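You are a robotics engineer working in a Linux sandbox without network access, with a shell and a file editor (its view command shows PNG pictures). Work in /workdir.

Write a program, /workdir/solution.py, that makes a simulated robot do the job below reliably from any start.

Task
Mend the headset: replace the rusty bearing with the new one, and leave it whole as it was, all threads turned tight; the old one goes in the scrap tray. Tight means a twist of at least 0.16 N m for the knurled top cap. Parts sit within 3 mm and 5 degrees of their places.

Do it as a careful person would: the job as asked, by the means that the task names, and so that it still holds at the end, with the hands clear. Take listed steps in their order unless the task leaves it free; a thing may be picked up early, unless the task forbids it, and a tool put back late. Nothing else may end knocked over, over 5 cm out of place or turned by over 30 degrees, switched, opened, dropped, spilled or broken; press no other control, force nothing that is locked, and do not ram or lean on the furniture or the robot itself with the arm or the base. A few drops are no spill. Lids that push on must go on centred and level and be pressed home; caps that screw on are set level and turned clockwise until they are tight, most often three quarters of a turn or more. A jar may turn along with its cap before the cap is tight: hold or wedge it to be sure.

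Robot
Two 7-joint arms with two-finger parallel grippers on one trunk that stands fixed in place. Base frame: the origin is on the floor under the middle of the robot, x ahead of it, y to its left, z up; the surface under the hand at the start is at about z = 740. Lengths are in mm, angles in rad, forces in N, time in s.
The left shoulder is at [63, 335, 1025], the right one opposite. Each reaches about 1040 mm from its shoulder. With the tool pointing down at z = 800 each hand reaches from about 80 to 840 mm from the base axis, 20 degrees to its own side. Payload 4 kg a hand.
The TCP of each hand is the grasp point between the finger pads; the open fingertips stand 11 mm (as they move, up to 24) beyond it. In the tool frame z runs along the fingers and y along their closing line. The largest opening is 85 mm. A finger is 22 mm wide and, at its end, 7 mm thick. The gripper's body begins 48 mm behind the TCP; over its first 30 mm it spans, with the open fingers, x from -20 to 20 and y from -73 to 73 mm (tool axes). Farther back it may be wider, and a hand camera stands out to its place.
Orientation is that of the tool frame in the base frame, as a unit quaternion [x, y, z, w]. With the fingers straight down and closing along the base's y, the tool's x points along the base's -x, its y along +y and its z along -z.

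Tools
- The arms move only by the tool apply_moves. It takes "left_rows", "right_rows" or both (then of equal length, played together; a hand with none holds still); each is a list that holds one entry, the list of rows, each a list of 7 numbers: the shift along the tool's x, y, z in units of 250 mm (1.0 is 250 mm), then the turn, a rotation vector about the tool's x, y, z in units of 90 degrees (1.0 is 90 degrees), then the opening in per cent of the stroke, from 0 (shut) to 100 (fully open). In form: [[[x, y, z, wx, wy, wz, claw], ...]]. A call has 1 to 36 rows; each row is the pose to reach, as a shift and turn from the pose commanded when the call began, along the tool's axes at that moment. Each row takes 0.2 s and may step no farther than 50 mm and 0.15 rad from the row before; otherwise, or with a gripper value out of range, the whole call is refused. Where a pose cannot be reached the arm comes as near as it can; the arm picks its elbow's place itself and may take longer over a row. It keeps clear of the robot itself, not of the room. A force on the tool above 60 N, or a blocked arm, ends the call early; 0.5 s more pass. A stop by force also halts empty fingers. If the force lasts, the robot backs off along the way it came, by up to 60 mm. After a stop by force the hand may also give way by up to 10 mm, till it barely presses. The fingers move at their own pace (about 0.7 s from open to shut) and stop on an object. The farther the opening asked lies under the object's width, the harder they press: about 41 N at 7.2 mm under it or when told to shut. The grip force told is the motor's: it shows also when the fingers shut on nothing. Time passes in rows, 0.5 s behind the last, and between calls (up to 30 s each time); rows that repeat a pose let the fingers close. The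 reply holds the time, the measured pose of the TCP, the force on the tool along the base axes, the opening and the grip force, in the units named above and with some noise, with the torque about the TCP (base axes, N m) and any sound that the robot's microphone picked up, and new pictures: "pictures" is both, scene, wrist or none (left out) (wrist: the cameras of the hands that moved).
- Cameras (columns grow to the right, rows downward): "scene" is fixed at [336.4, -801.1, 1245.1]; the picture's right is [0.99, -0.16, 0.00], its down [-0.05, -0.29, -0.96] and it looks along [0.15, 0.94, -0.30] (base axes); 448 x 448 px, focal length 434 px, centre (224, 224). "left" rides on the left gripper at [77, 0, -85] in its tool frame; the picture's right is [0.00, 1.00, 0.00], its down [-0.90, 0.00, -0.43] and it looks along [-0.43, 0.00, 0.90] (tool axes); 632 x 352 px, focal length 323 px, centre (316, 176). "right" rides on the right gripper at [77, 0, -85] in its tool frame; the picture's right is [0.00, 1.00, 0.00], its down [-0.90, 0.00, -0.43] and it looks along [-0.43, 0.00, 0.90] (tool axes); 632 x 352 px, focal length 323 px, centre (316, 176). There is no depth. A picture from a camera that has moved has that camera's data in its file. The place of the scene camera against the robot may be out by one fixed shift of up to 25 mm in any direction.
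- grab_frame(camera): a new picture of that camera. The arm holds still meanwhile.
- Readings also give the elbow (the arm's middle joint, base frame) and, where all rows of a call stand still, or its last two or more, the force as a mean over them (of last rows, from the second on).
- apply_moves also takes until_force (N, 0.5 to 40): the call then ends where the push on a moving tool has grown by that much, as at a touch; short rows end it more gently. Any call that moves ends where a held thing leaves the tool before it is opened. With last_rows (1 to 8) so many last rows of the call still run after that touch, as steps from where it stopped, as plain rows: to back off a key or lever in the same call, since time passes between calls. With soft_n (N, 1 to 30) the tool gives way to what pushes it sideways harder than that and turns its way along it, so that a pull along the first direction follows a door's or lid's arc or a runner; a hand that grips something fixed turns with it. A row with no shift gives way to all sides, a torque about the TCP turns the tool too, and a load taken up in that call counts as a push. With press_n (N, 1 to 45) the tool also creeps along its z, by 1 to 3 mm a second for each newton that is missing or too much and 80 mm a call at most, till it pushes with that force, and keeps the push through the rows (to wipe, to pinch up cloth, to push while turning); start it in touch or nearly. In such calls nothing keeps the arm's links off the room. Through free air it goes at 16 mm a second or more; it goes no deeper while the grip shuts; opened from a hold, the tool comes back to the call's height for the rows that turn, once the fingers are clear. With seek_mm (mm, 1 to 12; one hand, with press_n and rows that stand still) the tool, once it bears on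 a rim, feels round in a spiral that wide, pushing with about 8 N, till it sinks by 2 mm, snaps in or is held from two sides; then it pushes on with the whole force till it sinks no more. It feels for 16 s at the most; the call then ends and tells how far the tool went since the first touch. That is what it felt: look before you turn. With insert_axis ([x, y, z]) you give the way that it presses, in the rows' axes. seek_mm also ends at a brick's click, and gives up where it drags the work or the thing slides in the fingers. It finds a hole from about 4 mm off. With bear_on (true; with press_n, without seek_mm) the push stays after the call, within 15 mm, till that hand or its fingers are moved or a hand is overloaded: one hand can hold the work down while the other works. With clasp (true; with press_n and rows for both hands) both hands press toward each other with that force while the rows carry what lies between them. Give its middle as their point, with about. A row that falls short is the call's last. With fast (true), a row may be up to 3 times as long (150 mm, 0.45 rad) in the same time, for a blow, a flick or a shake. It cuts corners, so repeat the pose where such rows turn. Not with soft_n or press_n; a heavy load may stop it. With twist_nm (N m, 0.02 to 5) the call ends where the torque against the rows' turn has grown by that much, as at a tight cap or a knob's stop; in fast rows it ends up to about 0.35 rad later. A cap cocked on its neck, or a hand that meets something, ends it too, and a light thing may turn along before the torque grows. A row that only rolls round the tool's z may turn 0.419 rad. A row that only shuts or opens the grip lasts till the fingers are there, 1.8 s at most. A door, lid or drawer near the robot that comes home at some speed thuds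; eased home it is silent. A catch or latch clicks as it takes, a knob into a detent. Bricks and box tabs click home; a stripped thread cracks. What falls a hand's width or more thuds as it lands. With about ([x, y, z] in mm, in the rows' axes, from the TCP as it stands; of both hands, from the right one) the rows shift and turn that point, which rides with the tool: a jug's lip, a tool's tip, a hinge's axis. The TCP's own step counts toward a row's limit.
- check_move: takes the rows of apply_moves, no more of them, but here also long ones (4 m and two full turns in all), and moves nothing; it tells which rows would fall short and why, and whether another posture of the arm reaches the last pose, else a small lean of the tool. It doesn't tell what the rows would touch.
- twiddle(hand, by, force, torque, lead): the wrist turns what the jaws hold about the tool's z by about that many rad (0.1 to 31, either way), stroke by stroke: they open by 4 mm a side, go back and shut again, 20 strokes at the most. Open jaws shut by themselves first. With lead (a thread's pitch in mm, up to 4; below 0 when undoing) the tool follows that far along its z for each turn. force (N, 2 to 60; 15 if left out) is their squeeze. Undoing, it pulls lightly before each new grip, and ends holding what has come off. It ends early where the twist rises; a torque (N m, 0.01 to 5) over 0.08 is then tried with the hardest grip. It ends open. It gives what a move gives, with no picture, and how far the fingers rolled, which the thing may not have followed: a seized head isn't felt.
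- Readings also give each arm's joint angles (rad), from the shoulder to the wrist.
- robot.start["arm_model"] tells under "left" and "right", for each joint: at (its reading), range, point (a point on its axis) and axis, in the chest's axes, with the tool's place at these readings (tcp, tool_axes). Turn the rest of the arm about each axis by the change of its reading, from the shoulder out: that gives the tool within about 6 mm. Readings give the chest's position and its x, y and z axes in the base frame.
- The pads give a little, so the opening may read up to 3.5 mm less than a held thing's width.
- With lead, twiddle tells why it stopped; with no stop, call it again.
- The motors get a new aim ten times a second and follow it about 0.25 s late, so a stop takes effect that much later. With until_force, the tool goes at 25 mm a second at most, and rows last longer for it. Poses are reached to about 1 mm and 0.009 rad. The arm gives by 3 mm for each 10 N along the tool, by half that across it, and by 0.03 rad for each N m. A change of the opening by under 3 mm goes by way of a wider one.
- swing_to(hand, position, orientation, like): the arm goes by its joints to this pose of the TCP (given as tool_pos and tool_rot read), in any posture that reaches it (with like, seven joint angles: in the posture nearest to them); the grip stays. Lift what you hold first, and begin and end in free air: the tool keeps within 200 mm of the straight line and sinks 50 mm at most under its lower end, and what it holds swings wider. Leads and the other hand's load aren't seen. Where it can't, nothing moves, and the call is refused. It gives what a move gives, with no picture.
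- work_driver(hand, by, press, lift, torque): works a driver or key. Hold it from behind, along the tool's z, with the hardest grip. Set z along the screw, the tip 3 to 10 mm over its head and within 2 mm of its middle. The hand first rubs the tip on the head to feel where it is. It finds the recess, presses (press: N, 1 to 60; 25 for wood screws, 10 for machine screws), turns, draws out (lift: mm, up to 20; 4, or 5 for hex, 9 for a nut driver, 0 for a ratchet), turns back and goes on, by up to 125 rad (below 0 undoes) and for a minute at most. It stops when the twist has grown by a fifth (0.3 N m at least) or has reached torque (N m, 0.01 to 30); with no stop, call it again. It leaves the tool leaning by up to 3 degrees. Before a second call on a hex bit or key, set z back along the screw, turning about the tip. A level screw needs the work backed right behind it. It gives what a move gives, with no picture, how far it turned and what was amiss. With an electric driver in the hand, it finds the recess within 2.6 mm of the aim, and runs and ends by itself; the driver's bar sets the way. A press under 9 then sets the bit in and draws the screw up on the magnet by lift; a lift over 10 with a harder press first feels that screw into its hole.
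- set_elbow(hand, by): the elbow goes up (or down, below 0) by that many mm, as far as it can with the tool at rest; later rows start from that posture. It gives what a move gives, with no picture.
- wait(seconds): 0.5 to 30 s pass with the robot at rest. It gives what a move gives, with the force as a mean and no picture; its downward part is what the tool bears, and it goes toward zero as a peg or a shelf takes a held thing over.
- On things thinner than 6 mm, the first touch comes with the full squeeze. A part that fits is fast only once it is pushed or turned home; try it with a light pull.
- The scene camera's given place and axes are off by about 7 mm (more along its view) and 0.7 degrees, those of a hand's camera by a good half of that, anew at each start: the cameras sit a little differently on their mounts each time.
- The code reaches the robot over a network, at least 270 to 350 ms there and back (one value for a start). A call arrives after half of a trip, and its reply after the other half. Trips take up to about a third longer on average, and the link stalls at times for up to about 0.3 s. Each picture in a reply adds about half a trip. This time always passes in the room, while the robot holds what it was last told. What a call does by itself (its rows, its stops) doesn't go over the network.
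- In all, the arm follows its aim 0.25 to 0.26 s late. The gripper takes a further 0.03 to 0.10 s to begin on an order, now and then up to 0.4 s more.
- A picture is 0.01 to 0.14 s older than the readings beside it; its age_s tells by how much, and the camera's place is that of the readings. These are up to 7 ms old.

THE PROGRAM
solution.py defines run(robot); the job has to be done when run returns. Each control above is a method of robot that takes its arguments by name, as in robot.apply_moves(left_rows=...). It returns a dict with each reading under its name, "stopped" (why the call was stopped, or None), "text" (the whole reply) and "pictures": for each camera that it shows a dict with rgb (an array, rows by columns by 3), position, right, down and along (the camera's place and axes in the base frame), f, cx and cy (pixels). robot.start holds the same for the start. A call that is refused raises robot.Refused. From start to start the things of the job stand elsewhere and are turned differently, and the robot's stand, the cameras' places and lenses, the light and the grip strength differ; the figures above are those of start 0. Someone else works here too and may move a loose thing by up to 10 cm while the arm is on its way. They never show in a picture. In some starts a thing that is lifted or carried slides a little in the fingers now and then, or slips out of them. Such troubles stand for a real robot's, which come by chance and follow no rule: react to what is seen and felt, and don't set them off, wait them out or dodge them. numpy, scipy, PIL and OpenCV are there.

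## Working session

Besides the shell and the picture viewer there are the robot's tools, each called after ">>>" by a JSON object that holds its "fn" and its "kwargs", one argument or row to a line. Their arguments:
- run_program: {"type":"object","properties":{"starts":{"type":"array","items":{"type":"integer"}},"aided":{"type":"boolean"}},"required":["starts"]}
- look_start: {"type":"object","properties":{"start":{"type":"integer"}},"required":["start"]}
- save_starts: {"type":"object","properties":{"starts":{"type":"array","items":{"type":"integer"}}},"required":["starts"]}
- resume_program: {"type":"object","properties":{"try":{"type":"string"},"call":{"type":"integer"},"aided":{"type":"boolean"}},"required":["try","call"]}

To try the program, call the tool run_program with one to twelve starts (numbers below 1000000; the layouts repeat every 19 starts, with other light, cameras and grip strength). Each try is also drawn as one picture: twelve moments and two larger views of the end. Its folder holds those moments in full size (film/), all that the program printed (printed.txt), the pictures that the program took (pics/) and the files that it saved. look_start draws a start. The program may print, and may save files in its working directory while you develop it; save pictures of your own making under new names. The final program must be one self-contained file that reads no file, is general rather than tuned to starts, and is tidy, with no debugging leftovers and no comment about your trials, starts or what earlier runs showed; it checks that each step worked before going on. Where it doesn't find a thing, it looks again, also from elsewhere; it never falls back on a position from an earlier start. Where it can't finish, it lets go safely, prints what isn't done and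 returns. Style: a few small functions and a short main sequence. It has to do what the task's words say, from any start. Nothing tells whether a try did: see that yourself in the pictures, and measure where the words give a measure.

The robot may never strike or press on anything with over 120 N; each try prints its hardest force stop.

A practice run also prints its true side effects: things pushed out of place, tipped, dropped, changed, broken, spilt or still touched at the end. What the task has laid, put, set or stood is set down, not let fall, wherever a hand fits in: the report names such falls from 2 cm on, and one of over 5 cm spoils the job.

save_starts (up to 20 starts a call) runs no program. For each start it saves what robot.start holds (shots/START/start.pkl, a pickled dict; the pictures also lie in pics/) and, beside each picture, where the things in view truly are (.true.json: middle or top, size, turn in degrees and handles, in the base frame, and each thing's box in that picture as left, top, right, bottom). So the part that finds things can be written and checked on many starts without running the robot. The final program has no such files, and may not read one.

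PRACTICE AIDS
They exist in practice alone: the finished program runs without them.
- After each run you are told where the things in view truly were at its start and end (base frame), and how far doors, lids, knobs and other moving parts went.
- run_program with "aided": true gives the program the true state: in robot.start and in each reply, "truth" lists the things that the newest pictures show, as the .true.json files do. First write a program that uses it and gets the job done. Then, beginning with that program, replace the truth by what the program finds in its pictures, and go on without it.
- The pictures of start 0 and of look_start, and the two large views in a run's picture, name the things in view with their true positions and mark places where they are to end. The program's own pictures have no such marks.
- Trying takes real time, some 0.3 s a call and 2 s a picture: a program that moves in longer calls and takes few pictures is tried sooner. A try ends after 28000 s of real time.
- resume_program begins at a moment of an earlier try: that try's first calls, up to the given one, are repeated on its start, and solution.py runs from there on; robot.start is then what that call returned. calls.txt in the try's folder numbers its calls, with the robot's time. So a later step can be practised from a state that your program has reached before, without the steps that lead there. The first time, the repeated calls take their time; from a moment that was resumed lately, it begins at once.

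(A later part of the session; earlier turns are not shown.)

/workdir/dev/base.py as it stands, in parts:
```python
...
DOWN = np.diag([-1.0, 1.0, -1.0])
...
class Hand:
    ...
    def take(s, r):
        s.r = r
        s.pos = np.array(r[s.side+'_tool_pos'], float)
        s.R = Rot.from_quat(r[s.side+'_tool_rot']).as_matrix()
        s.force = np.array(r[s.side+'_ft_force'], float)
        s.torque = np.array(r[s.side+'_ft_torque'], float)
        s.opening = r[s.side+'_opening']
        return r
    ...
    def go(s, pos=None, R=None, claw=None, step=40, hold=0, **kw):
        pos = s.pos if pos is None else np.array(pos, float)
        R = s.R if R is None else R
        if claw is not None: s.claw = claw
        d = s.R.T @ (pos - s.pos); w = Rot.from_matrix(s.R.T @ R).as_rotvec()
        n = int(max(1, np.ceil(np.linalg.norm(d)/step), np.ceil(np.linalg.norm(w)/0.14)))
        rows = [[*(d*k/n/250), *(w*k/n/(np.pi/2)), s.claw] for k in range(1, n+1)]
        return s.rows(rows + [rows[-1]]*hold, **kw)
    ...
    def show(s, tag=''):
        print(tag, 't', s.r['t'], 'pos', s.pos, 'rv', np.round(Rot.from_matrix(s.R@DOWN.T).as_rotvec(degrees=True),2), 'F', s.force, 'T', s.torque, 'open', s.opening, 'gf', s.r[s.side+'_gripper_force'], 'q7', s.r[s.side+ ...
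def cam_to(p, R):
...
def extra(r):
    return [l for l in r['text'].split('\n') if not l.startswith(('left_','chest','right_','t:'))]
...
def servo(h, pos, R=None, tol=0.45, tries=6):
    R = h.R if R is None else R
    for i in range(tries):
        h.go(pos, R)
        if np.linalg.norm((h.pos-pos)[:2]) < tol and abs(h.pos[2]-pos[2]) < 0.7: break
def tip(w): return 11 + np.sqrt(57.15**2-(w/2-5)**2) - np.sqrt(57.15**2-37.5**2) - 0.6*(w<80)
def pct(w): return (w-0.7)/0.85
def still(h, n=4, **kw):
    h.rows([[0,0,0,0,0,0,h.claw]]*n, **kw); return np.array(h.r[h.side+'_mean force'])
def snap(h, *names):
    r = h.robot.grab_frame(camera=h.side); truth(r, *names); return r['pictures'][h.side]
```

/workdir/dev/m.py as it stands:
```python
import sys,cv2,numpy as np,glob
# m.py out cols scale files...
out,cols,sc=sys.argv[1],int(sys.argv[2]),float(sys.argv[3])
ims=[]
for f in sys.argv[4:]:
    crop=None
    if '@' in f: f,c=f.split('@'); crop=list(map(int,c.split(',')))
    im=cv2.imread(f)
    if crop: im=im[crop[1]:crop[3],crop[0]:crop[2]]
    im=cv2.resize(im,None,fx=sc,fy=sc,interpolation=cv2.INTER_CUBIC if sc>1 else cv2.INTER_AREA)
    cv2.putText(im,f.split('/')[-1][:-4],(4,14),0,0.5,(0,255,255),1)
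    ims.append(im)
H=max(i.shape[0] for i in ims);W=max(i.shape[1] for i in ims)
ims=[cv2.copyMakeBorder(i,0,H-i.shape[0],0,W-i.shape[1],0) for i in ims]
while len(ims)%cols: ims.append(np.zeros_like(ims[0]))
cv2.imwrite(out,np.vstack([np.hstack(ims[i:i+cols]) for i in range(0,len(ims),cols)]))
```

>>> {"fn": "resume_program", "kwargs": {
  "try": "005_start8",
  "call": 62,
  "aided": true
}}

```text
start 8: the program ran to its end; ended at 356 s after 76 calls; force stops 0; side effects: none; picture: runs/006_start8/film.png
truly, at the start (base frame, mm): new bearing middle [316.0, -170.0, 765.0], turned -90.0 degrees; black dust cover middle [501.0, -40.0, 982.0], turned -90.0 degrees; gold steerer spacer middle [501.0, -40.0, 993.0], turned -90.0 degrees; orange steerer spacer middle [501.0, -40.0, 1003.0], turned -90.0 degrees; teal collar clamp middle [501.0, -33.0, 1019.0], turned -90.0 degrees; knurled top cap middle [501.0, -40.0, 1031.0], turned -90.0 degrees; rusty bearing middle [501.0, -40.0, 972.0], turned -90.0 degrees; scrap tray top [331.0, 300.0, 756.0], turned 90.0 degrees; purple scooter frame middle [501.0, 263.0, 890.0], turned -90.0 degrees; headset kit board middle [416.0, 130.0, 800.0], turned -90.0 degrees; scrap tray middle [331.0, 300.0, 764.0], turned -90.0 degrees
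truly, at the end (base frame, mm): new bearing middle [316.0, -170.0, 765.0], turned -90.0 degrees; blue compression ring middle [501.0, -39.0, 978.0], turned -89.0 degrees; black dust cover middle [318.0, -252.0, 757.0], turned -89.0 degrees; gold steerer spacer middle [400.0, -90.0, 757.0], turned -90.0 degrees; orange steerer spacer middle [320.0, -91.0, 757.0], turned -90.0 degrees; teal collar clamp middle [402.0, -245.0, 763.0], turned -90.0 degrees; knurled top cap middle [398.0, -170.0, 766.0], turned -88.0 degrees; rusty bearing middle [501.0, -40.0, 972.0], turned -90.0 degrees; scrap tray top [331.0, 300.0, 756.0], turned 90.0 degrees; purple scooter frame middle [501.0, 263.0, 890.0], turned -90.0 degrees; headset kit board middle [416.0, 130.0, 800.0], turned -90.0 degrees; scrap tray middle [331.0, 300.0, 764.0], turned -90.0 degrees; headset leaflet middle [819.0, 159.0, 873.0], turned -82.0 degrees

   T gold steerer spacer [501.0, -40.0, 993.0] [35.0, 35.0, 10.0] -90.0 0 [988.0, 998.0]
[0.241, 0.642, -0.744, 0.993, 0.417, 1.646, 2.302] [303.0, -276.7, 1362.5]
at gold t 295.3 pos [ 501.3  -39.8 1011.9] rv [ 0.34 -0.11 -0.23] F [ 0.4 -0.3 -0.5] T [ 0.02 -0.02 -0.03] open 50.0 gf 0.1 q7 2.251 stopped None
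grip t 297.5 pos [ 501.7  -39.8 1012.4] rv [ 0.11 -0.11  0.11] F [ 0.7  0.  -0.3] T [-0.01 -0.05  0.  ] open 35.0 gf 25.1 q7 2.257 stopped None
[-0.08 -0.18 -0.25]
lifted t 302.1 pos [ 499.   -38.3 1087.3] rv [ 0.11 -0.11  0.23] F [ 0.2 -0.8 -0.2] T [0.04 0.03 0.  ] open 35.0 gf 25.7 q7 2.293 stopped None
   T gold steerer spacer [499.0, -38.0, 1067.0] [35.0, 35.0, 10.0] -90.0 0 [1062.0, 1072.0]
[0.237, 0.719, -0.552, 1.929, 0.597, 0.663, 1.981] [327.8, -274.0, 1342.9]
down t 309.2 pos [400.8 -89.8 776.4] rv [-0.23  0.    0.11] F [-0.2 -0.4 -0.3] T [0.02 0.   0.01] open 35.0 gf 24.9 q7 1.962 stopped stopped in row 8 (right hand): the force on the tool changed by as much as was asked; the commanded pose now lies on the row's line, as far along as the tool got
   T gold steerer spacer [400.0, -90.0, 757.0] [35.0, 35.0, 10.0] -90.0 0 [752.0, 762.0]
   T black dust cover [501.0, -40.0, 982.0] [44.0, 44.0, 11.0] -90.0 0 [977.0, 988.0]
[0.243, 0.641, -0.744, 0.993, 0.417, 1.644, 2.297] [300.8, -276.9, 1365.1]
at dust t 319.5 pos [501.4 -40.  999.7] rv [ 0.46 -0.23  0.11] F [-0.1  1.1  0. ] T [0.03 0.02 0.02] open 59.2 gf 0.1 q7 2.248 stopped None
grip t 321.2 pos [501.3 -39.5 999.4] rv [ 0.46 -0.23  0.11] F [ 0.4  0.3 -0.5] T [-0.01  0.03  0.01] open 44.5 gf 28.1 q7 2.246 stopped None
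[ 0.23 -0.02  0.12]
lifted t 325.9 pos [ 501.5  -37.8 1083.5] rv [-0.46 -0.11  0.11] F [ 0.   1.  -0.6] T [0.   0.   0.04] open 44.5 gf 28.1 q7 2.292 stopped None
   T black dust cover [501.0, -38.0, 1067.0] [44.0, 44.0, 11.0] -89.0 1 [1061.0, 1072.0]
[-0.019, 0.506, -0.407, 2.396, 0.625, 0.339, 2.203] [260.2, -339.6, 1391.9]
down t 334.1 pos [ 318.5 -251.5  774. ] rv [-0.34  0.    0.11] F [-0.5 -0.2 -0.4] T [-0.03 -0.01 -0.02] open 44.5 gf 28.3 q7 2.147 stopped stopped in row 10 (right hand): the force on the tool changed by as much as was asked; the commanded pose now lies on the row's line, as far along as the tool got
   T black dust cover [318.0, -252.0, 757.0] [44.0, 44.0, 11.0] -89.0 0 [752.0, 763.0]
   T blue compression ring [501.0, -39.0, 978.0] [35.0, 35.0, 5.0] -89.0 0 [976.0, 981.0]
   T rusty bearing [501.0, -40.0, 972.0] [40.0, 40.0, 7.0] -90.0 0 [969.0, 976.0]
```

```bash
cd /workdir; P=runs/006_start8/pics; ls $P | grep png | tr '\n' ' '; tail -2 runs/006_start8/calls.txt; L=($(ls $P/*_right.png | tail -4)); python3 dev/m.py view/a.png 4 2.3 ${L[0]}@216,60,416,330 ${L[1]}@216,60,416,330 ${L[2]}@216,60,416,330 ${L[3]}@216,60,416,330;  head -12 runs/006_start8/printed.txt | cut -c1-200
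```

```text
078_right.png 082_right.png 089_right.png 096_right.png 099_right.png 110_right.png 117_right.png 120_right.png 127_right.png 133_right.png 137_right.png 143_right.png 150_right.png 153_right.png 155_right.png 158_right.png 161_right.png 137 353.5 s grab_frame
138 355.6 s apply_moves
   T teal collar clamp [501.0, -34.0, 1019.0] [50.0, 38.0, 22.0] -90.0 0 [1008.0, 1030.0]
[0.384, 0.572, -0.405, 1.0, 0.216, 1.611, 0.848] [270.3, -251.2, 1379.4]
at clamp t 241.3 pos [ 501.3  -39.7 1035.6] rv [ -0.13  -0.64 -90.  ] F [0. 0. 0.] T [0.02 0.   0.  ] open 53.7 gf 0.0 q7 0.831 stopped None
grip t 243.0 pos [ 501.2  -39.8 1035.9] rv [ -0.13  -0.64 -90.  ] F [0.3 0.8 0.7] T [0.02 0.02 0.  ] open 37.7 gf 25.1 q7 0.831 stopped None
[ 0.4   0.02 -0.17]
lifted t 246.8 pos [ 500.8  -40.3 1084.1] rv [ -0.13  -0.   -90.  ] F [ 0.   1.3 -0.6] T [0.02 0.01 0.01] open 37.7 gf 25.1 q7 0.85 stopped None
   T teal collar clamp [501.0, -34.0, 1067.0] [50.0, 38.0, 22.0] -90.0 1 [1055.0, 1078.0]
[0.044, 0.56, -0.234, 2.161, 0.278, 0.447, 1.077] [282.0, -325.2, 1381.7]
down t 254.6 pos [ 401.5 -251.1  780.3] rv [  0.25   0.25 -90.  ] F [0.5 0.4 0.1] T [-0.02 -0.01 -0.01] open 37.7 gf 24.9 q7 1.066 stopped stopped in row 8 (right hand): the force on the tool changed 
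   T teal collar clamp [402.0, -245.0, 763.0] [50.0, 38.0, 22.0] -90.0 0 [752.0, 774.0]
   T orange steerer spacer [501.0, -40.0, 1003.0] [35.0, 35.0, 10.0] -90.0 0 [998.0, 1008.0]
[0.258, 0.627, -0.693, 1.009, 0.38, 1.625, 2.311] [298.4, -275.3, 1368.0]
```

View /workdir/view/a.png

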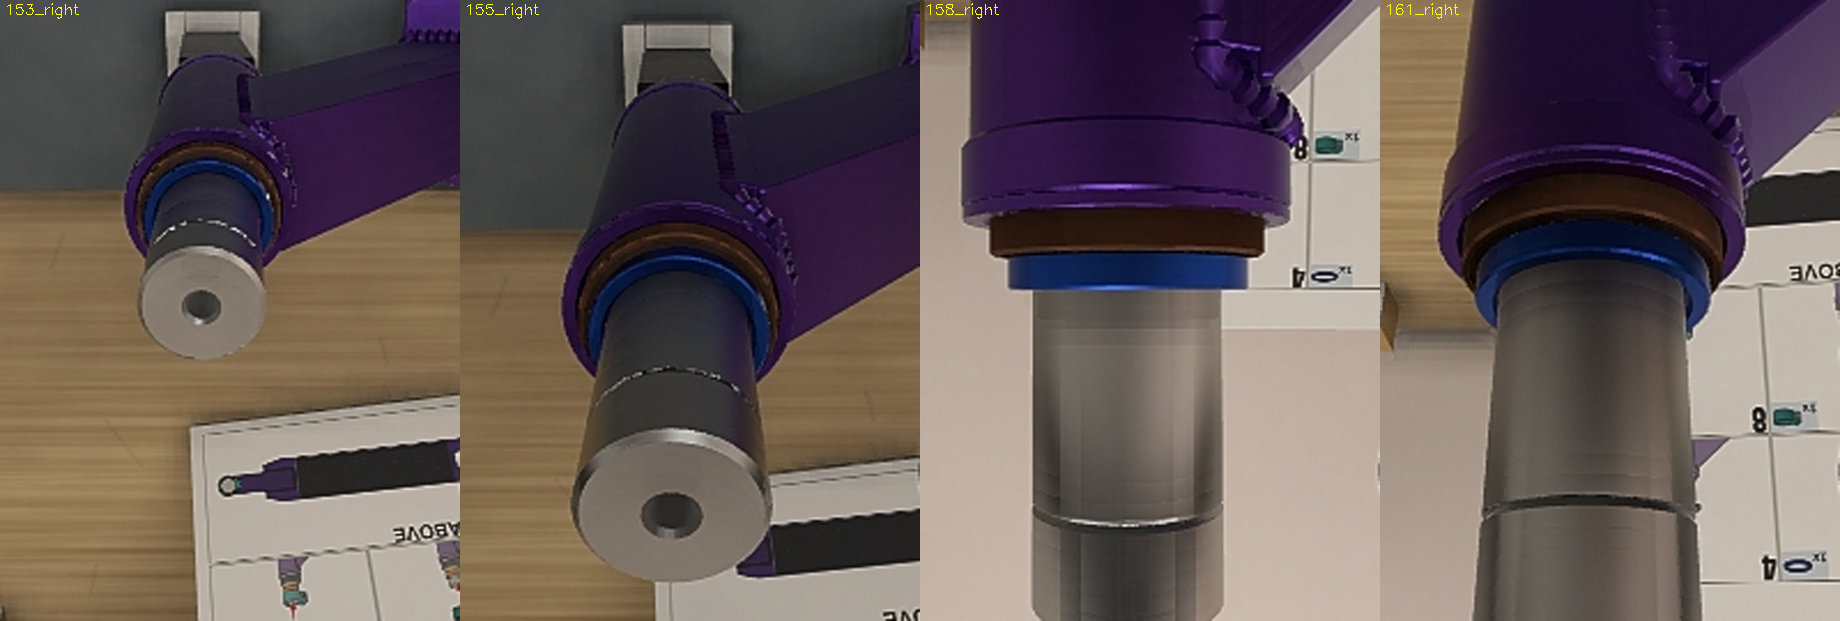

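```bash
cd /workdir; cat > /tmp/patch.py <<'E'
s=open('dev/base.py').read()
s=s.replace("'stopped', s.r['stopped'])","(s.r['stopped'] or '')[:90], [l for l in extra(s.r) if not l.startswith(('stopped','right joints','left joints'))])")
open('dev/base.py','w').write(s)
E
python3 /tmp/patch.py; cat dev/base.py > solution.py; cat >> solution.py <<'E'
def run(robot):
    h = Hand(robot, 'right'); l = Hand(robot, 'left')
    l.go([300,480,1200])
    X, Y = 501.3, -39.8
    R = DOWN
    for (name,w,zt),sp in zip([('blue',35,977),('rusty',40,972)],[(320,-10),(331,300)]):
        h.go([h.pos[0],h.pos[1],1080], claw=pct(w+12))
        h.go([X,Y,1080], R); snap(h,name)
        servo(h,[X,Y,1010],R)
        h.go([X,Y,985],R,step=2,until_force=3); h.show('touch')
        servo(h,[X,Y,zt+tip(w)],R); h.show('at '+name)
        h.go(claw=pct(w-7), hold=2); h.show('grip'); print(still(h))
        h.go([X,Y,1085], R, step=8); h.show('lifted'); snap(h,name)
        h.go([400,Y,1085]); h.go([331,Y,850]); h.go([*sp,850]); h.go([*sp,800]);  print(h.r['right_joint angles'], h.r['right_elbow']); snap(h,name)
        h.go([*sp,760], step=2, until_force=3); h.show('down')
        h.go(claw=pct(w+16), hold=2)
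        h.go(h.pos+[0,0,60]); snap(h,name)
    h.go([316,-170,840]); snap(h,'new')
    servo(h,[316,-170,762+tip(40)-1],R); h.show('at new'); snap(h,'new')
    h.go(claw=pct(40-7), hold=2); h.show('grip'); snap(h,'new')
    h.go(h.pos+[0,0,30],step=8); snap(h,'new')
    h.go([400,Y,1085]); h.go([X,Y,1085]); snap(h,'new')
    for dx,dy in [(0,0),(0.7,0),(0,1.4),(2,0),(0,-2.7),(-3.5,0)]:
        servo(h,[X+dx,Y+dy,1056],R); h.show('pre %s %s'%(dx,dy))
        h.go([X+dx,Y+dy,1036],R,step=2,until_force=6); h.show('ins'); print(still(h)); snap(h,'new')
        h.go(h.pos*[1,1,0]+[0,0,1060],step=8)
E
```

```text
(no output)
```

>>> {"fn": "resume_program", "kwargs": {
  "try": "006_start8",
  "call": 138,
  "aided": true
}}

```text
start 8: the program ran to its end; ended at 507 s after 102 calls; force stops 0; side effects: hs bearing is still touched; picture: runs/007_start8/film.png
truly, at the start (base frame, mm): new bearing middle [316.0, -170.0, 765.0], turned -90.0 degrees; black dust cover middle [501.0, -40.0, 982.0], turned -90.0 degrees; gold steerer spacer middle [501.0, -40.0, 993.0], turned -90.0 degrees; orange steerer spacer middle [501.0, -40.0, 1003.0], turned -90.0 degrees; teal collar clamp middle [501.0, -33.0, 1019.0], turned -90.0 degrees; knurled top cap middle [501.0, -40.0, 1031.0], turned -90.0 degrees; rusty bearing middle [501.0, -40.0, 972.0], turned -90.0 degrees; scrap tray top [331.0, 300.0, 756.0], turned 90.0 degrees; purple scooter frame middle [501.0, 263.0, 890.0], turned -90.0 degrees; headset kit board middle [416.0, 130.0, 800.0], turned -90.0 degrees; scrap tray middle [331.0, 300.0, 764.0], turned -90.0 degrees
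truly, at the end (base frame, mm): new bearing middle [499.0, -39.0, 1044.0], turned -90.0 degrees; blue compression ring middle [354.0, -79.0, 754.0], turned 42.0 degrees; black dust cover middle [320.0, -251.0, 757.0], turned -90.0 degrees; gold steerer spacer middle [403.0, -89.0, 757.0], turned -90.0 degrees; orange steerer spacer middle [403.0, -90.0, 767.0], turned -92.0 degrees; teal collar clamp middle [402.0, -244.0, 763.0], turned -90.0 degrees; knurled top cap middle [398.0, -170.0, 766.0], turned -88.0 degrees; rusty bearing middle [330.0, 141.0, 755.0], turned -90.0 degrees; scrap tray top [331.0, 300.0, 756.0], turned 90.0 degrees; purple scooter frame middle [501.0, 263.0, 890.0], turned -90.0 degrees; headset kit board middle [416.0, 130.0, 800.0], turned -90.0 degrees; headset leaflet middle [819.0, 159.0, 873.0], turned -82.0 degrees
 0 t 448.4 pos [ 501.2  -39.5 1056.2] rv [ 0.11  0.11 -0.11] F [ 0.1  0.5 -1.1] T [0.   0.   0.01] open 40.5 gf 24.6 q7 2.211  []
ins t 451.6 pos [ 501.3  -39.8 1035.4] rv [ 0.11  0.11 -0.23] F [-0.5 -0.6  0.6] T [-0.01  0.   -0.02] open 40.5 gf 25.4 q7 2.197  []
[ 0.02 -0.06 -0.14]
   T new bearing [502.0, -40.0, 1018.0] [40.0, 40.0, 7.0] -91.0 1 [1015.0, 1022.0]
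pre 0.7 0 t 461.7 pos [ 502.8  -39.5 1055.2] rv [0.11 0.34 0.11] F [ 0.1 -0.4  0. ] T [0.   0.01 0.01] open 40.5 gf 25.3 q7 2.222  []
ins t 464.6 pos [ 501.3  -39.5 1036.4] rv [-0.11 -0.11 -0.23] F [-0.9  0.3 -1.1] T [ 0.02  0.02 -0.01] open 40.5 gf 25.3 q7 2.196  []
[-0.3   0.11 -0.21]
   T new bearing [502.0, -40.0, 1019.0] [40.0, 40.0, 7.0] -91.0 0 [1015.0, 1023.0]
pre 0 1.4 t 469.2 pos [ 501.6  -38.5 1055.4] rv [0.11 0.34 0.23] F [ 0.1  0.  -1.3] T [-0.01 -0.01 -0.01] open 40.5 gf 25.0 q7 2.222  []
ins t 472.1 pos [ 501.2  -39.2 1036.7] rv [ 0.11  0.   -0.34] F [-2.4 -3.5  1. ] T [-0.03  0.11  0.01] open 40.5 gf 25.2 q7 2.199  []
[-2.49 -1.99  0.49]
   T new bearing [501.0, -39.0, 1019.0] [40.0, 40.0, 7.0] -91.0 1 [1016.0, 1023.0]
pre 2 0 t 482.1 pos [ 503.5  -40.5 1056.4] rv [ 0.23 -0.11  0.23] F [-0.9  0.7 -0.3] T [-0.02  0.02 -0.01] open 40.5 gf 24.7 q7 2.225  []
ins t 484.8 pos [ 503.7  -40.3 1046.1] rv [ 0.11 -0.11  0.11] F [ 1.2 -0.1 -0.1] T [0.03 0.01 0.02] open 40.2 gf 25.3 q7 2.217 stopped in row 9 (right hand): the force on the tool changed by as much as was asked; the  []
[-0.13  0.04 -0.09]
   T new bearing [503.0, -40.0, 1029.0] [40.0, 40.0, 7.0] -90.0 10 [1022.0, 1037.0]
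pre 0 -2.7 t 493.6 pos [ 501.4  -42.8 1055.7] rv [0.23 0.46 0.23] F [ 0.2 -0.3 -1.1] T [ 0.04 -0.03  0.  ] open 40.2 gf 25.0 q7 2.229  []
ins t 496.2 pos [ 502.7  -41.6 1047.5] rv [ 0.34 -0.46 -0.11] F [0.3 1.9 1.4] T [ 0.02 -0.04  0.02] open 40.2 gf 24.6 q7 2.215 stopped in row 9 (right hand): the force on the tool changed by as much as was asked; the  []
[0.97 1.59 1.54]
   T new bearing [503.0, -42.0, 1031.0] [40.0, 40.0, 7.0] -90.0 10 [1024.0, 1038.0]
pre -3.5 0 t 501.0 pos [ 498.1  -40.  1055.4] rv [0.23 0.11 0.  ] F [ 0.5 -0.5 -0.5] T [-0.01  0.   -0.03] open 40.2 gf 24.8 q7 2.217  []
ins t 503.1 pos [ 497.7  -39.6 1050.5] rv [ 0.34 -0.23  0.  ] F [-0.2  0.5 -0.3] T [-0.01 -0.02 -0.04] open 40.2 gf 24.7 q7 2.211 stopped in row 6 (right hand): the force on the tool changed by as much as was asked; the  []
[ 0.1  -0.05 -0.13]
   T new bearing [498.0, -39.0, 1034.0] [40.0, 40.0, 7.0] -90.0 9 [1027.0, 1041.0]
```

```bash
cd /workdir; head -32 runs/007_start8/printed.txt | cut -c1-260; ls runs/007_start8/pics | grep png | tr '\n' ' '
```

```text
   T blue compression ring [501.0, -39.0, 978.0] [35.0, 35.0, 5.0] -90.0 0 [976.0, 981.0]
touch t 366.4 pos [500.7 -39.8 991.2] rv [0.   0.23 0.23] F [-0.1 -0.2  1.2] T [ 0.01 -0.02  0.02] open 47.3 gf 1.3 q7 2.164 stopped in row 12 (right hand): the force on the tool changed by as much as was asked; the []
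at blue t 368.7 pos [ 500.9  -39.9 1000. ] rv [0.   0.11 0.23] F [ 0.3 -0.5  0.1] T [ 0.05 -0.01  0.04] open 47.2 gf 0.0 q7 2.173  []
grip t 370.4 pos [ 500.9  -40.  1000. ] rv [0.   0.23 0.34] F [-0.1 -0.3  0.2] T [-0.02  0.   -0.02] open 34.7 gf 22.5 q7 2.175  []
[ 0.07 -0.03  0.53]
lifted t 375.2 pos [ 500.4  -39.5 1086.1] rv [ 0.    0.11 -0.23] F [ 0.  -0.3 -0.4] T [0.01 0.03 0.02] open 34.7 gf 22.6 q7 2.227  []
   T blue compression ring [500.0, -40.0, 1064.0] [35.0, 35.0, 5.0] -91.0 0 [1062.0, 1067.0]
[0.41, 0.744, -0.714, 1.927, 0.707, 0.747, 1.597] [320.6, -224.0, 1335.9]
   T blue compression ring [354.0, -79.0, 754.0] [35.0, 35.0, 5.0] 42.0 0 [752.0, 757.0]
down t 386.3 pos [321.3  -9.9 775.7] rv [-0.23  0.23 -0.34] F [-0.2  0.2  0.9] T [0.02 0.02 0.  ] open 26.8 gf 0.0 q7 1.56 stopped in row 15 (right hand): the force on the tool changed by as much as was asked; the []
   T blue compression ring [354.0, -79.0, 754.0] [35.0, 35.0, 5.0] 42.0 0 [752.0, 757.0]
   T rusty bearing [501.0, -40.0, 972.0] [40.0, 40.0, 7.0] -90.0 0 [969.0, 976.0]
touch t 400.6 pos [500.5 -39.1 986.4] rv [ 0.    0.   -0.23] F [-0.2 -0.1  0.1] T [0.02 0.01 0.  ] open 50.9 gf 0.1 q7 2.166  []
at rusty t 401.6 pos [501.2 -40.2 993.9] rv [-0.11 -0.46  0.34] F [ 0.5 -0.5 -0.6] T [-0.05  0.02  0.  ] open 50.9 gf 0.0 q7 2.176  []
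grip t 403.4 pos [500.9 -40.  993.8] rv [ 0.   -0.23  0.34] F [ 0.7  0.5 -0.1] T [-0.01  0.    0.  ] open 39.9 gf 24.1 q7 2.18  []
[0.11 0.12 0.07]
lifted t 408.3 pos [ 500.9  -39.6 1085.8] rv [ 0.   -0.11 -0.11] F [ 0.8 -0.3  0.1] T [-0.01  0.02  0.02] open 39.9 gf 23.6 q7 2.238  []
   T rusty bearing [501.0, -40.0, 1065.0] [40.0, 40.0, 7.0] -90.0 0 [1061.0, 1068.0]
[0.99, 1.232, -0.661, 0.663, 0.63, 1.379, 1.754] [283.0, -1.5, 1166.5]
   T rusty bearing [330.0, 141.0, 755.0] [40.0, 40.0, 7.0] -90.0 0 [752.0, 759.0]
down t 421.3 pos [330.7 299.7 779.3] rv [-0.34  0.23 -0.11] F [-0.7 -1.   1.2] T [-0.02  0.01  0.03] open 32.0 gf 0.1 q7 1.74 stopped in row 13 (right hand): the force on the tool changed by as much as was asked; the []
   T rusty bearing [330.0, 141.0, 755.0] [40.0, 40.0, 7.0] -90.0 0 [752.0, 759.0]
   T new bearing [316.0, -170.0, 765.0] [40.0, 40.0, 7.0] -90.0 0 [762.0, 769.0]
at new t 437.5 pos [ 315.7 -170.2  782.9] rv [ 0.46  0.23 -0.11] F [-0.8  0.1 -0.1] T [ 0.04 -0.01 -0.03] open 56.0 gf 0.1 q7 1.749  []
   T new bearing [316.0, -170.0, 765.0] [40.0, 40.0, 7.0] -90.0 0 [762.0, 769.0]
grip t 439.8 pos [ 315.9 -170.2  783. ] rv [0.34 0.23 0.34] F [ 0.  -0.4 -0.3] T [0.01 0.03 0.02] open 40.5 gf 24.9 q7 1.756  []
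   T new bearing [316.0, -170.0, 766.0] [40.0, 40.0, 7.0] -90.0 1 [762.0, 770.0]
   T new bearing [315.0, -170.0, 796.0] [40.0, 40.0, 7.0] -90.0 1 [792.0, 800.0]
   T new bearing [504.0, -38.0, 1067.0] [40.0, 40.0, 7.0] -90.0 1 [1063.0, 1071.0]
pre 0 0 t 448.4 pos [ 501.2  -39.5 1056.2] rv [ 0.11  0.11 -0.11] F [ 0.1  0.5 -1.1] T [0.   0.   0.01] open 40.5 gf 24.6 q7 2.211  []
ins t 451.6 pos [ 501.3  -39.8 1035.4] rv [ 0.11  0.11 -0.23] F [-0.5 -0.6  0.6] T [-0.01  0.   -0.02] open 40.5 gf 25.4 q7 2.197  []
[ 0.02 -0.06 -0.14]
168_right.png 177_right.png 183_right.png 187_right.png 190_right.png 199_right.png 204_right.png 209_right.png 211_right.png 218_right.png 220_right.png 222_right.png 226_right.png 230_right.png 240_right.png 246_right.png 256_right.png 266_right.png 271_right.png 
```

View /workdir/runs/007_start8/film.png

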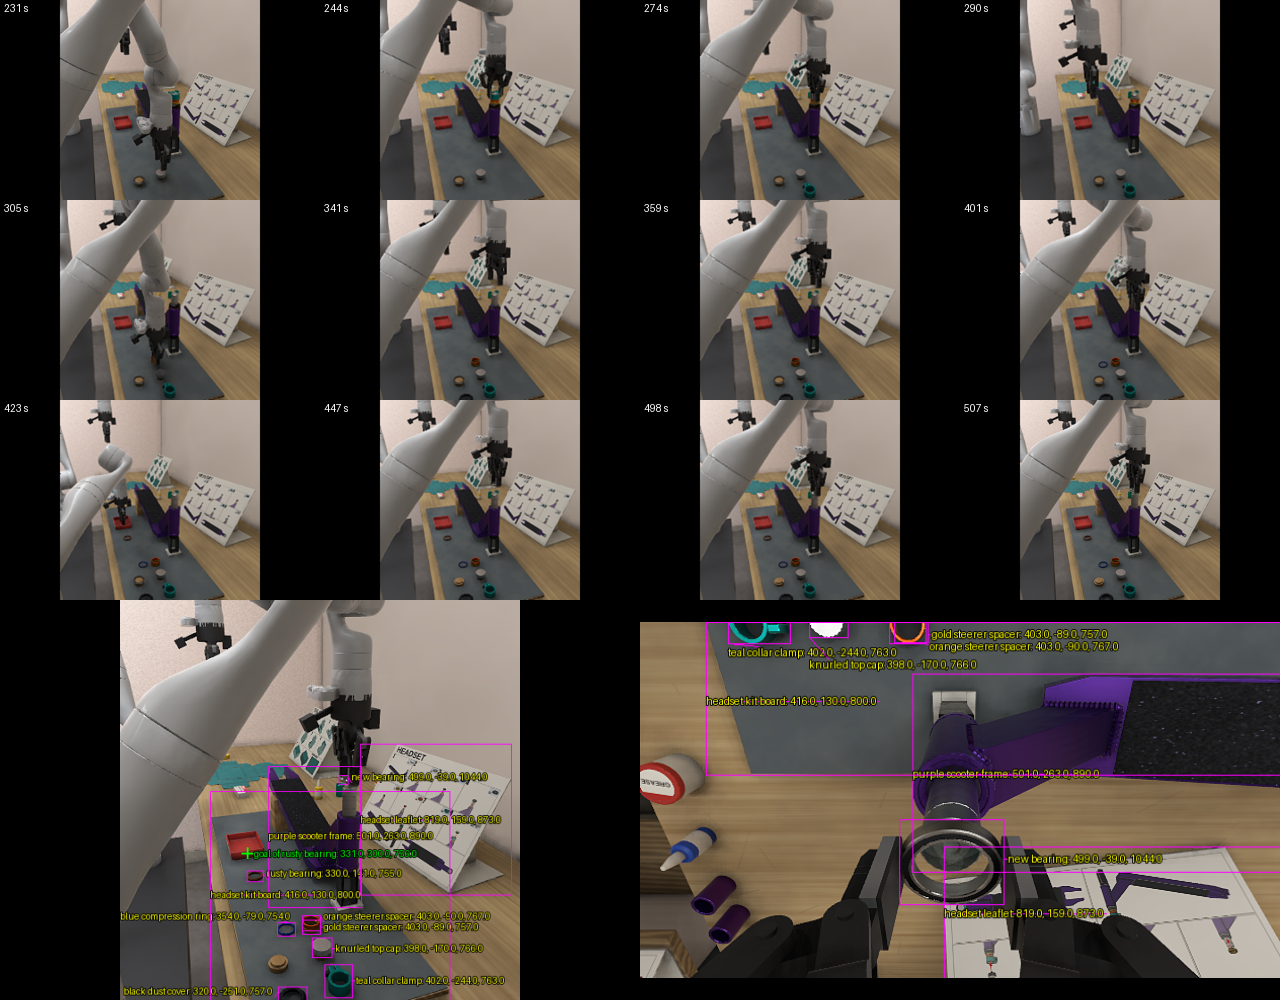

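```bash
cd /workdir; sed -n 138,175p runs/007_start8/calls.txt | tr '\n' ';'; ls runs/007_start8/film; echo; sed -n 62,138p runs/007_start8/calls.txt | awk '{printf "%s ",$2}'; echo; sed -n 62,138p runs/006_start8/calls.txt | awk '{printf "%s ",$2}'
```

```text
138 353.7 s apply_moves;139 357.6 s apply_moves;140 359.1 s apply_moves;141 360.2 s apply_moves;142 360.5 s grab_frame;143 362.0 s apply_moves;144 363.1 s apply_moves;145 366.4 s apply_moves;146 367.6 s apply_moves;147 368.7 s apply_moves;148 370.4 s apply_moves;149 372.1 s apply_moves;150 375.2 s apply_moves;151 375.6 s grab_frame;152 377.2 s apply_moves;153 378.9 s apply_moves;154 380.7 s apply_moves;155 381.9 s apply_moves;156 382.3 s grab_frame;157 386.3 s apply_moves;158 387.9 s apply_moves;159 389.4 s apply_moves;160 389.8 s grab_frame;161 392.3 s apply_moves;162 394.2 s apply_moves;163 394.5 s grab_frame;164 396.0 s apply_moves;165 397.1 s apply_moves;166 400.6 s apply_moves;167 401.6 s apply_moves;168 403.4 s apply_moves;169 405.0 s apply_moves;170 408.3 s apply_moves;171 408.6 s grab_frame;172 410.4 s apply_moves;173 412.9 s apply_moves;174 415.9 s apply_moves;175 417.1 s apply_moves;00_231s.png
01_244s.png
02_274s.png
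03_290s.png
04_305s.png
05_341s.png
06_359s.png
07_401s.png
08_423s.png
09_447s.png
10_498s.png
11_507s.png

231.6 234.1 237.4 237.6 239.0 240.0 241.1 242.8 244.4 246.7 247.0 249.5 251.9 254.2 255.9 256.9 257.3 259.7 263.0 263.4 264.9 266.0 266.9 267.9 269.0 270.0 271.9 273.6 276.5 276.8 279.0 281.4 284.0 285.7 286.9 287.3 289.7 291.5 291.9 293.3 294.3 296.0 297.5 300.4 300.8 302.6 305.1 307.5 309.2 310.4 310.8 313.2 314.5 315.0 316.4 317.6 319.3 320.9 324.0 324.3 326.8 329.2 332.1 333.8 335.1 335.5 338.0 341.0 341.4 343.6 343.9 345.7 348.6 349.0 351.3 351.5 353.7 
231.6 234.1 237.4 237.8 239.2 240.2 241.3 243.0 244.6 246.8 247.2 249.6 252.2 254.6 256.3 257.4 257.7 260.1 263.4 263.8 265.3 266.4 267.4 268.5 269.5 270.6 272.5 274.2 276.7 277.1 279.2 281.8 284.7 286.7 287.9 288.3 290.6 292.5 292.8 294.3 295.3 297.5 299.2 302.1 302.5 304.1 306.8 309.2 310.9 312.1 312.5 314.9 316.4 316.9 318.3 319.5 321.2 322.8 325.9 326.2 328.7 331.2 334.1 335.8 337.1 337.5 340.0 343.0 343.4 345.5 345.9 347.6 350.6 350.9 353.2 353.5 355.6 
```

```bash
cd /workdir; cat dev/base.py > solution.py; cat >> solution.py <<'E'
def find(r,name):
    for t in r.get('truth',[]):
        if t['name']==name and 'centre' in t: return t
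def run(robot):
    h = Hand(robot, 'right')
    B = np.array(find(robot.start,'new bearing')['centre'])
    h.go([B[0],B[1],840],DOWN,claw=pct(56))
    servo(h,[B[0],B[1],765+tip(40)],DOWN)
    h.go(claw=pct(33), hold=2); h.show('grip')
    def rel(tag):
        r=robot.grab_frame(camera='right'); t=find(r,'new bearing')
        print(tag, h.r['t'], 'open',h.opening, 'gf',h.r['right_gripper_force'], None if t is None else (np.round(t['centre']-h.pos,1), t['tilt']), h.r['stopped'], extra(h.r))
    rel('grip')
    h.go(h.pos+[0,0,30],step=8); rel('lift')
    h.go([B[0]+40,B[1]+80,830],step=8); rel('slow')
    h.take(robot.wait(seconds=20)); rel('wait')
    for i in range(3):
        for p in ([B[0]+40,B[1]+300,830],[B[0]+40,B[1]+80,830]):
            h.go(p,step=15)
            if h.opening<38: rel('LOST'); return
        rel('mid')
    for i in range(3):
        for p in ([B[0]+40,B[1]+300,830],[B[0]+40,B[1]+80,1050],[B[0]+40,B[1]+80,830]):
            h.go(p,step=40)
            if h.opening<38: rel('LOST'); return
        rel('fast')
    h.go(claw=0,hold=2); rel('shut')
E
```

```text
(no output)
```

>>> {"fn": "run_program", "kwargs": {
  "starts": [8,0,1,2],
  "aided": true
}}

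```text
start 8: the program ran to its end; ended at 81 s after 34 calls; force stops 0; side effects: hs bearing is still touched; picture: runs/008_start8/film.png
truly, at the start (base frame, mm): new bearing middle [316.0, -170.0, 765.0], turned -90.0 degrees; black dust cover middle [501.0, -40.0, 982.0], turned -90.0 degrees; gold steerer spacer middle [501.0, -40.0, 993.0], turned -90.0 degrees; orange steerer spacer middle [501.0, -40.0, 1003.0], turned -90.0 degrees; teal collar clamp middle [501.0, -33.0, 1019.0], turned -90.0 degrees; knurled top cap middle [501.0, -40.0, 1031.0], turned -90.0 degrees; rusty bearing middle [501.0, -40.0, 972.0], turned -90.0 degrees; scrap tray top [331.0, 300.0, 756.0], turned 90.0 degrees; purple scooter frame middle [501.0, 263.0, 890.0], turned -90.0 degrees; headset kit board middle [416.0, 130.0, 800.0], turned -90.0 degrees; scrap tray middle [331.0, 300.0, 764.0], turned -90.0 degrees
truly, at the end (base frame, mm): new bearing middle [354.0, -91.0, 807.0], turned -90.0 degrees; black dust cover middle [501.0, -40.0, 982.0], turned -90.0 degrees; gold steerer spacer middle [501.0, -40.0, 993.0], turned -90.0 degrees; orange steerer spacer middle [501.0, -40.0, 1003.0], turned -90.0 degrees; teal collar clamp middle [501.0, -34.0, 1019.0], turned -90.0 degrees; knurled top cap middle [501.0, -40.0, 1031.0], turned -90.0 degrees; rusty bearing middle [501.0, -40.0, 972.0], turned -90.0 degrees; scrap tray top [331.0, 300.0, 756.0], turned 90.0 degrees; headset kit board middle [416.0, 130.0, 800.0], turned -90.0 degrees; purple scooter frame middle [501.0, 263.0, 890.0], turned -90.0 degrees; grease pot middle [576.0, -405.0, 762.0], turned -100.0 degrees; scrap tray middle [331.0, 300.0, 764.0], turned -90.0 degrees
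grip t 6.6 pos [ 315.9 -169.7  787.7] rv [ 0.   -0.11  0.  ] F [-0.6 -0.1 -0.2] T [-0.01 -0.03 -0.01] open 40.1 gf 25.5 q7 2.555  []
grip 6.6 open 40.1 gf 25.5 (array([  0.1,  -0.3, -21.7]), 0) None ["right joints allow a turn about the tool's z of: [6.283, -1.745]"]
lift 8.8 open 40.1 gf 25.4 (array([  0.5,   0.3, -22.3]), 0) None ["right joints allow a turn about the tool's z of: [6.283, -1.745]"]
slow 12.6 open 40.1 gf 25.7 (array([  0.7,   0.2, -22.4]), 0) None ["right joints allow a turn about the tool's z of: [6.283, -1.745]"]
wait 34.0 open 40.1 gf 25.6 (array([  0.7,   0.2, -22.3]), 0) None []
mid 43.0 open 40.1 gf 24.9 (array([  0.6,   0.2, -22. ]), 0) None ["right joints allow a turn about the tool's z of: [6.283, -1.745]"]
mid 50.1 open 40.1 gf 25.2 (array([ -0.4,   0.5, -22. ]), 0) None ["right joints allow a turn about the tool's z of: [6.283, -1.745]"]
mid 57.3 open 40.1 gf 25.4 (array([  0.2,   0.2, -21.4]), 0) None ["right joints allow a turn about the tool's z of: [6.283, -1.745]"]
fast 62.6 open 40.1 gf 25.2 (array([  0.7,   0.6, -22. ]), 0) None ["right joints allow a turn about the tool's z of: [6.283, -1.745]"]
fast 71.5 open 40.1 gf 25.2 (array([  0.1,   0.1, -21.7]), 0) None ["right joints allow a turn about the tool's z of: [6.283, -1.92]"]
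fast 78.6 open 40.1 gf 25.0 (array([  0. ,   0.1, -21.7]), 0) None ["right joints allow a turn about the tool's z of: [6.283, -1.92]"]
shut 80.5 open 40.1 gf 31.7 (array([  0.5,  -0.1, -22.5]), 0) None ["right joints allow a turn about the tool's z of: [6.283, -1.92]"]

start 0: the program ran to its end; ended at 56 s after 21 calls; force stops 0; side effects: none; picture: runs/008_start0/film.png
truly, at the start (base frame, mm): new bearing middle [416.0, -220.0, 765.0], turned -90.0 degrees; black dust cover middle [601.0, -90.0, 982.0], turned -90.0 degrees; gold steerer spacer middle [601.0, -90.0, 993.0], turned -90.0 degrees; orange steerer spacer middle [601.0, -90.0, 1003.0], turned -90.0 degrees; teal collar clamp middle [601.0, -83.0, 1019.0], turned -90.0 degrees; knurled top cap middle [601.0, -90.0, 1031.0], turned -90.0 degrees; rusty bearing middle [601.0, -90.0, 972.0], turned -90.0 degrees; scrap tray top [431.0, 250.0, 756.0], turned 90.0 degrees; purple scooter frame middle [601.0, 213.0, 890.0], turned -90.0 degrees; scrap tray middle [431.0, 250.0, 764.0], turned -90.0 degrees
truly, at the end (base frame, mm): new bearing middle [467.0, 21.0, 755.0], turned -130.0 degrees; black dust cover middle [601.0, -90.0, 982.0], turned -90.0 degrees; gold steerer spacer middle [601.0, -90.0, 993.0], turned -90.0 degrees; orange steerer spacer middle [601.0, -90.0, 1003.0], turned -90.0 degrees; teal collar clamp middle [601.0, -84.0, 1019.0], turned -90.0 degrees; knurled top cap middle [601.0, -90.0, 1031.0], turned -90.0 degrees; rusty bearing middle [601.0, -90.0, 972.0], turned -90.0 degrees; scrap tray top [431.0, 250.0, 756.0], turned 90.0 degrees; headset kit board middle [516.0, 80.0, 800.0], turned -90.0 degrees; purple scooter frame middle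 [601.0, 213.0, 890.0], turned -90.0 degrees; scrap tray middle [431.0, 250.0, 764.0], turned -90.0 degrees
grip t 11.6 pos [ 415.  -220.2  787.5] rv [0. 0. 0.] F [-0.4  0.3 -0.8] T [-0.04 -0.04 -0.06] open 40.2 gf 40.5 q7 2.717  []
grip 11.6 open 40.2 gf 40.5 (array([  1. ,   0.2, -21.5]), 0) None ["right joints allow a turn about the tool's z of: [6.283, -1.396]"]
lift 13.9 open 40.2 gf 39.9 (array([  0.7,   0.6, -21.5]), 0) None ["right joints allow a turn about the tool's z of: [6.283, -1.396]"]
slow 17.9 open 40.2 gf 39.9 (array([  0.7,  -0.3, -20.8]), 0) None ["right joints allow a turn about the tool's z of: [6.283, -1.396]"]
wait 39.5 open 40.2 gf 39.9 (array([  0.6,  -0.3, -21.8]), 0) None []
mid 48.1 open 40.2 gf 40.6 (array([  1.5,   0.1, -22.6]), 0) None ["right joints allow a turn about the tool's z of: [6.283, -1.396]"]
LOST 55.0 open 32.7 gf 0.0 (array([ 11.1,  16.1, -74.2]), 0) stopped in row 7 (right hand): the held thing left the tool; the commanded pose is now the measured one ["right joints allow a turn about the tool's z of: [6.283, -1.396]", 'stopped in row 7 (right hand): the held thing left the tool; the commanded pose is now the measured one']

start 1: the program ran to its end; ended at 83 s after 35 calls; force stops 0; side effects: hs bearing is still touched; picture: runs/008_start1/film.png
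truly, at the start (base frame, mm): new bearing middle [366.0, -270.0, 765.0], turned -90.0 degrees; black dust cover middle [551.0, -139.0, 982.0], turned -90.0 degrees; gold steerer spacer middle [551.0, -139.0, 993.0], turned -90.0 degrees; orange steerer spacer middle [551.0, -139.0, 1003.0], turned -90.0 degrees; teal collar clamp middle [551.0, -133.0, 1019.0], turned -90.0 degrees; knurled top cap middle [551.0, -139.0, 1031.0], turned -90.0 degrees; rusty bearing middle [551.0, -139.0, 972.0], turned -90.0 degrees; scrap tray top [381.0, 200.0, 756.0], turned 90.0 degrees; purple scooter frame middle [551.0, 163.0, 890.0], turned -90.0 degrees; scrap tray middle [381.0, 200.0, 764.0], turned -90.0 degrees; headset kit board middle [466.0, 30.0, 800.0], turned -90.0 degrees
truly, at the end (base frame, mm): new bearing middle [408.0, -187.0, 808.0], turned -90.0 degrees; black dust cover middle [551.0, -139.0, 982.0], turned -90.0 degrees; gold steerer spacer middle [551.0, -139.0, 993.0], turned -90.0 degrees; orange steerer spacer middle [551.0, -139.0, 1003.0], turned -90.0 degrees; teal collar clamp middle [551.0, -133.0, 1019.0], turned -90.0 degrees; knurled top cap middle [551.0, -139.0, 1031.0], turned -90.0 degrees; rusty bearing middle [551.0, -139.0, 972.0], turned -90.0 degrees; scrap tray top [381.0, 200.0, 756.0], turned 90.0 degrees; headset kit board middle [466.0, 30.0, 800.0], turned -90.0 degrees; purple scooter frame middle [551.0, 163.0, 890.0], turned -90.0 degrees; grease pot middle [626.0, -505.0, 762.0], turned -100.0 degrees; scrap tray middle [381.0, 200.0, 764.0], turned -90.0 degrees
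grip t 8.0 pos [ 366.2 -270.   787.5] rv [0. 0. 0.] F [ 0.4  0.1 -0.2] T [ 0.   -0.02  0.  ] open 39.8 gf 41.9 q7 2.866  []
grip 8.0 open 39.8 gf 41.9 (array([ -0.2,   0. , -21.5]), 0) None ["right joints allow a turn about the tool's z of: [6.283, -1.396]"]
lift 10.1 open 39.8 gf 42.3 (array([ -0.1,   0. , -22.5]), 0) None ["right joints allow a turn about the tool's z of: [6.283, -1.396]"]
slow 13.7 open 39.8 gf 42.1 (array([ -0.5,   0.2, -21.6]), 0) None ["right joints allow a turn about the tool's z of: [6.283, -1.396]"]
wait 34.9 open 39.8 gf 42.3 (array([ -0.5,  -0.5, -21.9]), 0) None []
mid 43.0 open 39.8 gf 42.3 (array([ -0.3,  -0.4, -22.2]), 0) None ["right joints allow a turn about the tool's z of: [6.283, -1.396]"]
mid 51.3 open 39.8 gf 42.2 (array([ -0.1,  -0.1, -22.6]), 0) None ["right joints allow a turn about the tool's z of: [6.283, -1.396]"]
mid 59.5 open 39.8 gf 42.2 (array([  0. ,   0.3, -22.3]), 0) None ["right joints allow a turn about the tool's z of: [6.283, -1.396]"]
fast 66.5 open 39.8 gf 42.0 (array([ -0.4,   0.5, -21.9]), 0) None ["right joints allow a turn about the tool's z of: [6.283, -1.396]"]
fast 73.5 open 39.8 gf 42.0 (array([  0.4,   0.2, -21.6]), 0) None ["right joints allow a turn about the tool's z of: [6.283, -1.396]"]
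fast 80.8 open 39.8 gf 42.3 (array([ -0.6,   0.4, -21.4]), 0) None ["right joints allow a turn about the tool's z of: [6.283, -1.396]"]
shut 82.6 open 39.8 gf 41.9 (array([ -0.5,   0.2, -21.6]), 0) None ["right joints allow a turn about the tool's z of: [6.283, -1.396]"]

start 2: the program ran to its end; ended at 81 s after 34 calls; force stops 0; side effects: hs bearing is still touched; picture: runs/008_start2/film.png
truly, at the start (base frame, mm): new bearing middle [366.0, -220.0, 765.0], turned -90.0 degrees; black dust cover middle [551.0, -89.0, 982.0], turned -90.0 degrees; gold steerer spacer middle [551.0, -89.0, 993.0], turned -90.0 degrees; orange steerer spacer middle [551.0, -89.0, 1003.0], turned -90.0 degrees; teal collar clamp middle [551.0, -83.0, 1019.0], turned -90.0 degrees; knurled top cap middle [551.0, -89.0, 1031.0], turned -90.0 degrees; rusty bearing middle [551.0, -89.0, 972.0], turned -90.0 degrees; scrap tray top [381.0, 250.0, 756.0], turned 90.0 degrees; purple scooter frame middle [551.0, 213.0, 890.0], turned -90.0 degrees; headset kit board middle [466.0, 80.0, 800.0], turned -90.0 degrees; scrap tray middle [381.0, 250.0, 764.0], turned -90.0 degrees
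truly, at the end (base frame, mm): new bearing middle [408.0, -137.0, 806.0], turned -90.0 degrees; black dust cover middle [551.0, -89.0, 982.0], turned -90.0 degrees; scrap tray top [381.0, 250.0, 756.0], turned 90.0 degrees; headset kit board middle [466.0, 80.0, 800.0], turned -90.0 degrees; purple scooter frame middle [551.0, 213.0, 890.0], turned -90.0 degrees; grease pot middle [626.0, -455.0, 762.0], turned -100.0 degrees; scrap tray middle [381.0, 250.0, 764.0], turned -90.0 degrees
grip t 6.5 pos [ 366.4 -220.4  787.4] rv [0. 0. 0.] F [ 0.5  0.7 -0.9] T [ 0.01 -0.01  0.01] open 40.0 gf 30.9 q7 2.686  []
grip 6.5 open 40.0 gf 30.9 (array([ -0.4,   0.4, -21.4]), 1) None ["right joints allow a turn about the tool's z of: [6.283, -1.571]"]
lift 8.6 open 40.0 gf 31.6 (array([ -0.4,  -0.3, -22.4]), 1) None ["right joints allow a turn about the tool's z of: [6.283, -1.571]"]
slow 12.4 open 40.0 gf 31.8 (array([ -0.1,  -0.5, -22.2]), 1) None ["right joints allow a turn about the tool's z of: [6.283, -1.571]"]
wait 33.7 open 40.0 gf 31.2 (array([  0. ,  -0.1, -22.2]), 1) None []
mid 43.8 open 40.0 gf 31.7 (array([ -0.6,   0.6, -21.3]), 1) None ["right joints allow a turn about the tool's z of: [6.283, -1.571]"]
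mid 50.8 open 40.0 gf 31.8 (array([ -0.1,   0.1, -22.1]), 1) None ["right joints allow a turn about the tool's z of: [6.283, -1.571]"]
mid 58.0 open 40.0 gf 31.1 (array([  0.1,   0.5, -21.3]), 1) None ["right joints allow a turn about the tool's z of: [6.283, -1.571]"]
fast 64.8 open 40.0 gf 31.4 (array([  0.3,  -0.2, -21.8]), 1) None ["right joints allow a turn about the tool's z of: [6.283, -1.571]"]
fast 71.8 open 40.0 gf 31.5 (array([  0.1,  -0.1, -21.5]), 1) None ["right joints allow a turn about the tool's z of: [6.283, -1.571]"]
fast 78.8 open 40.0 gf 31.0 (array([ -0.1,  -0.2, -21.5]), 1) None ["right joints allow a turn about the tool's z of: [6.283, -1.571]"]
shut 80.7 open 40.0 gf 31.4 (array([ -0.4,  -0.1, -21.9]), 1) None ["right joints allow a turn about the tool's z of: [6.283, -1.571]"]
```

```bash
cd /workdir; cat dev/base.py > solution.py; cat >> solution.py <<'E'
def find(r,name):
    for t in r.get('truth',[]):
        if t['name']==name and 'centre' in t: return t
def run(robot):
    h = Hand(robot, 'right')
    B = np.array(find(robot.start,'new bearing')['centre'])
    h.go([B[0],B[1],840],DOWN,claw=pct(56))
    servo(h,[B[0],B[1],754+tip(40)],DOWN)
    h.go(claw=0, hold=2)
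    last=[None]
    def rel(tag):
        t=find(h.r,'new bearing'); d=None if t is None else np.round(t['centre']-h.pos,1)
        if last[0] is None or d is None or np.abs(d-last[0]).max()>1.6 or h.opening<38:
            print(tag, h.r['t'], 'open',h.opening, 'gf',h.r['right_gripper_force'], d, t and t['tilt'], (h.r['stopped'] or '')[:60]); last[0]=d
    h.go(h.pos+[0,0,40],step=8,pictures='wrist'); rel('lift')
    for i in range(12):
        for p in ([B[0]+20,B[1]+350,830],[B[0]+20,B[1]+60,1000 if i%2 else 830]):
            h.go(p,step=20 if i<6 else 40,pictures='wrist'); rel(i)
            if h.opening<38: print('LOST'); return
    print('end',h.r['t'])
E
```

```text
(no output)
```

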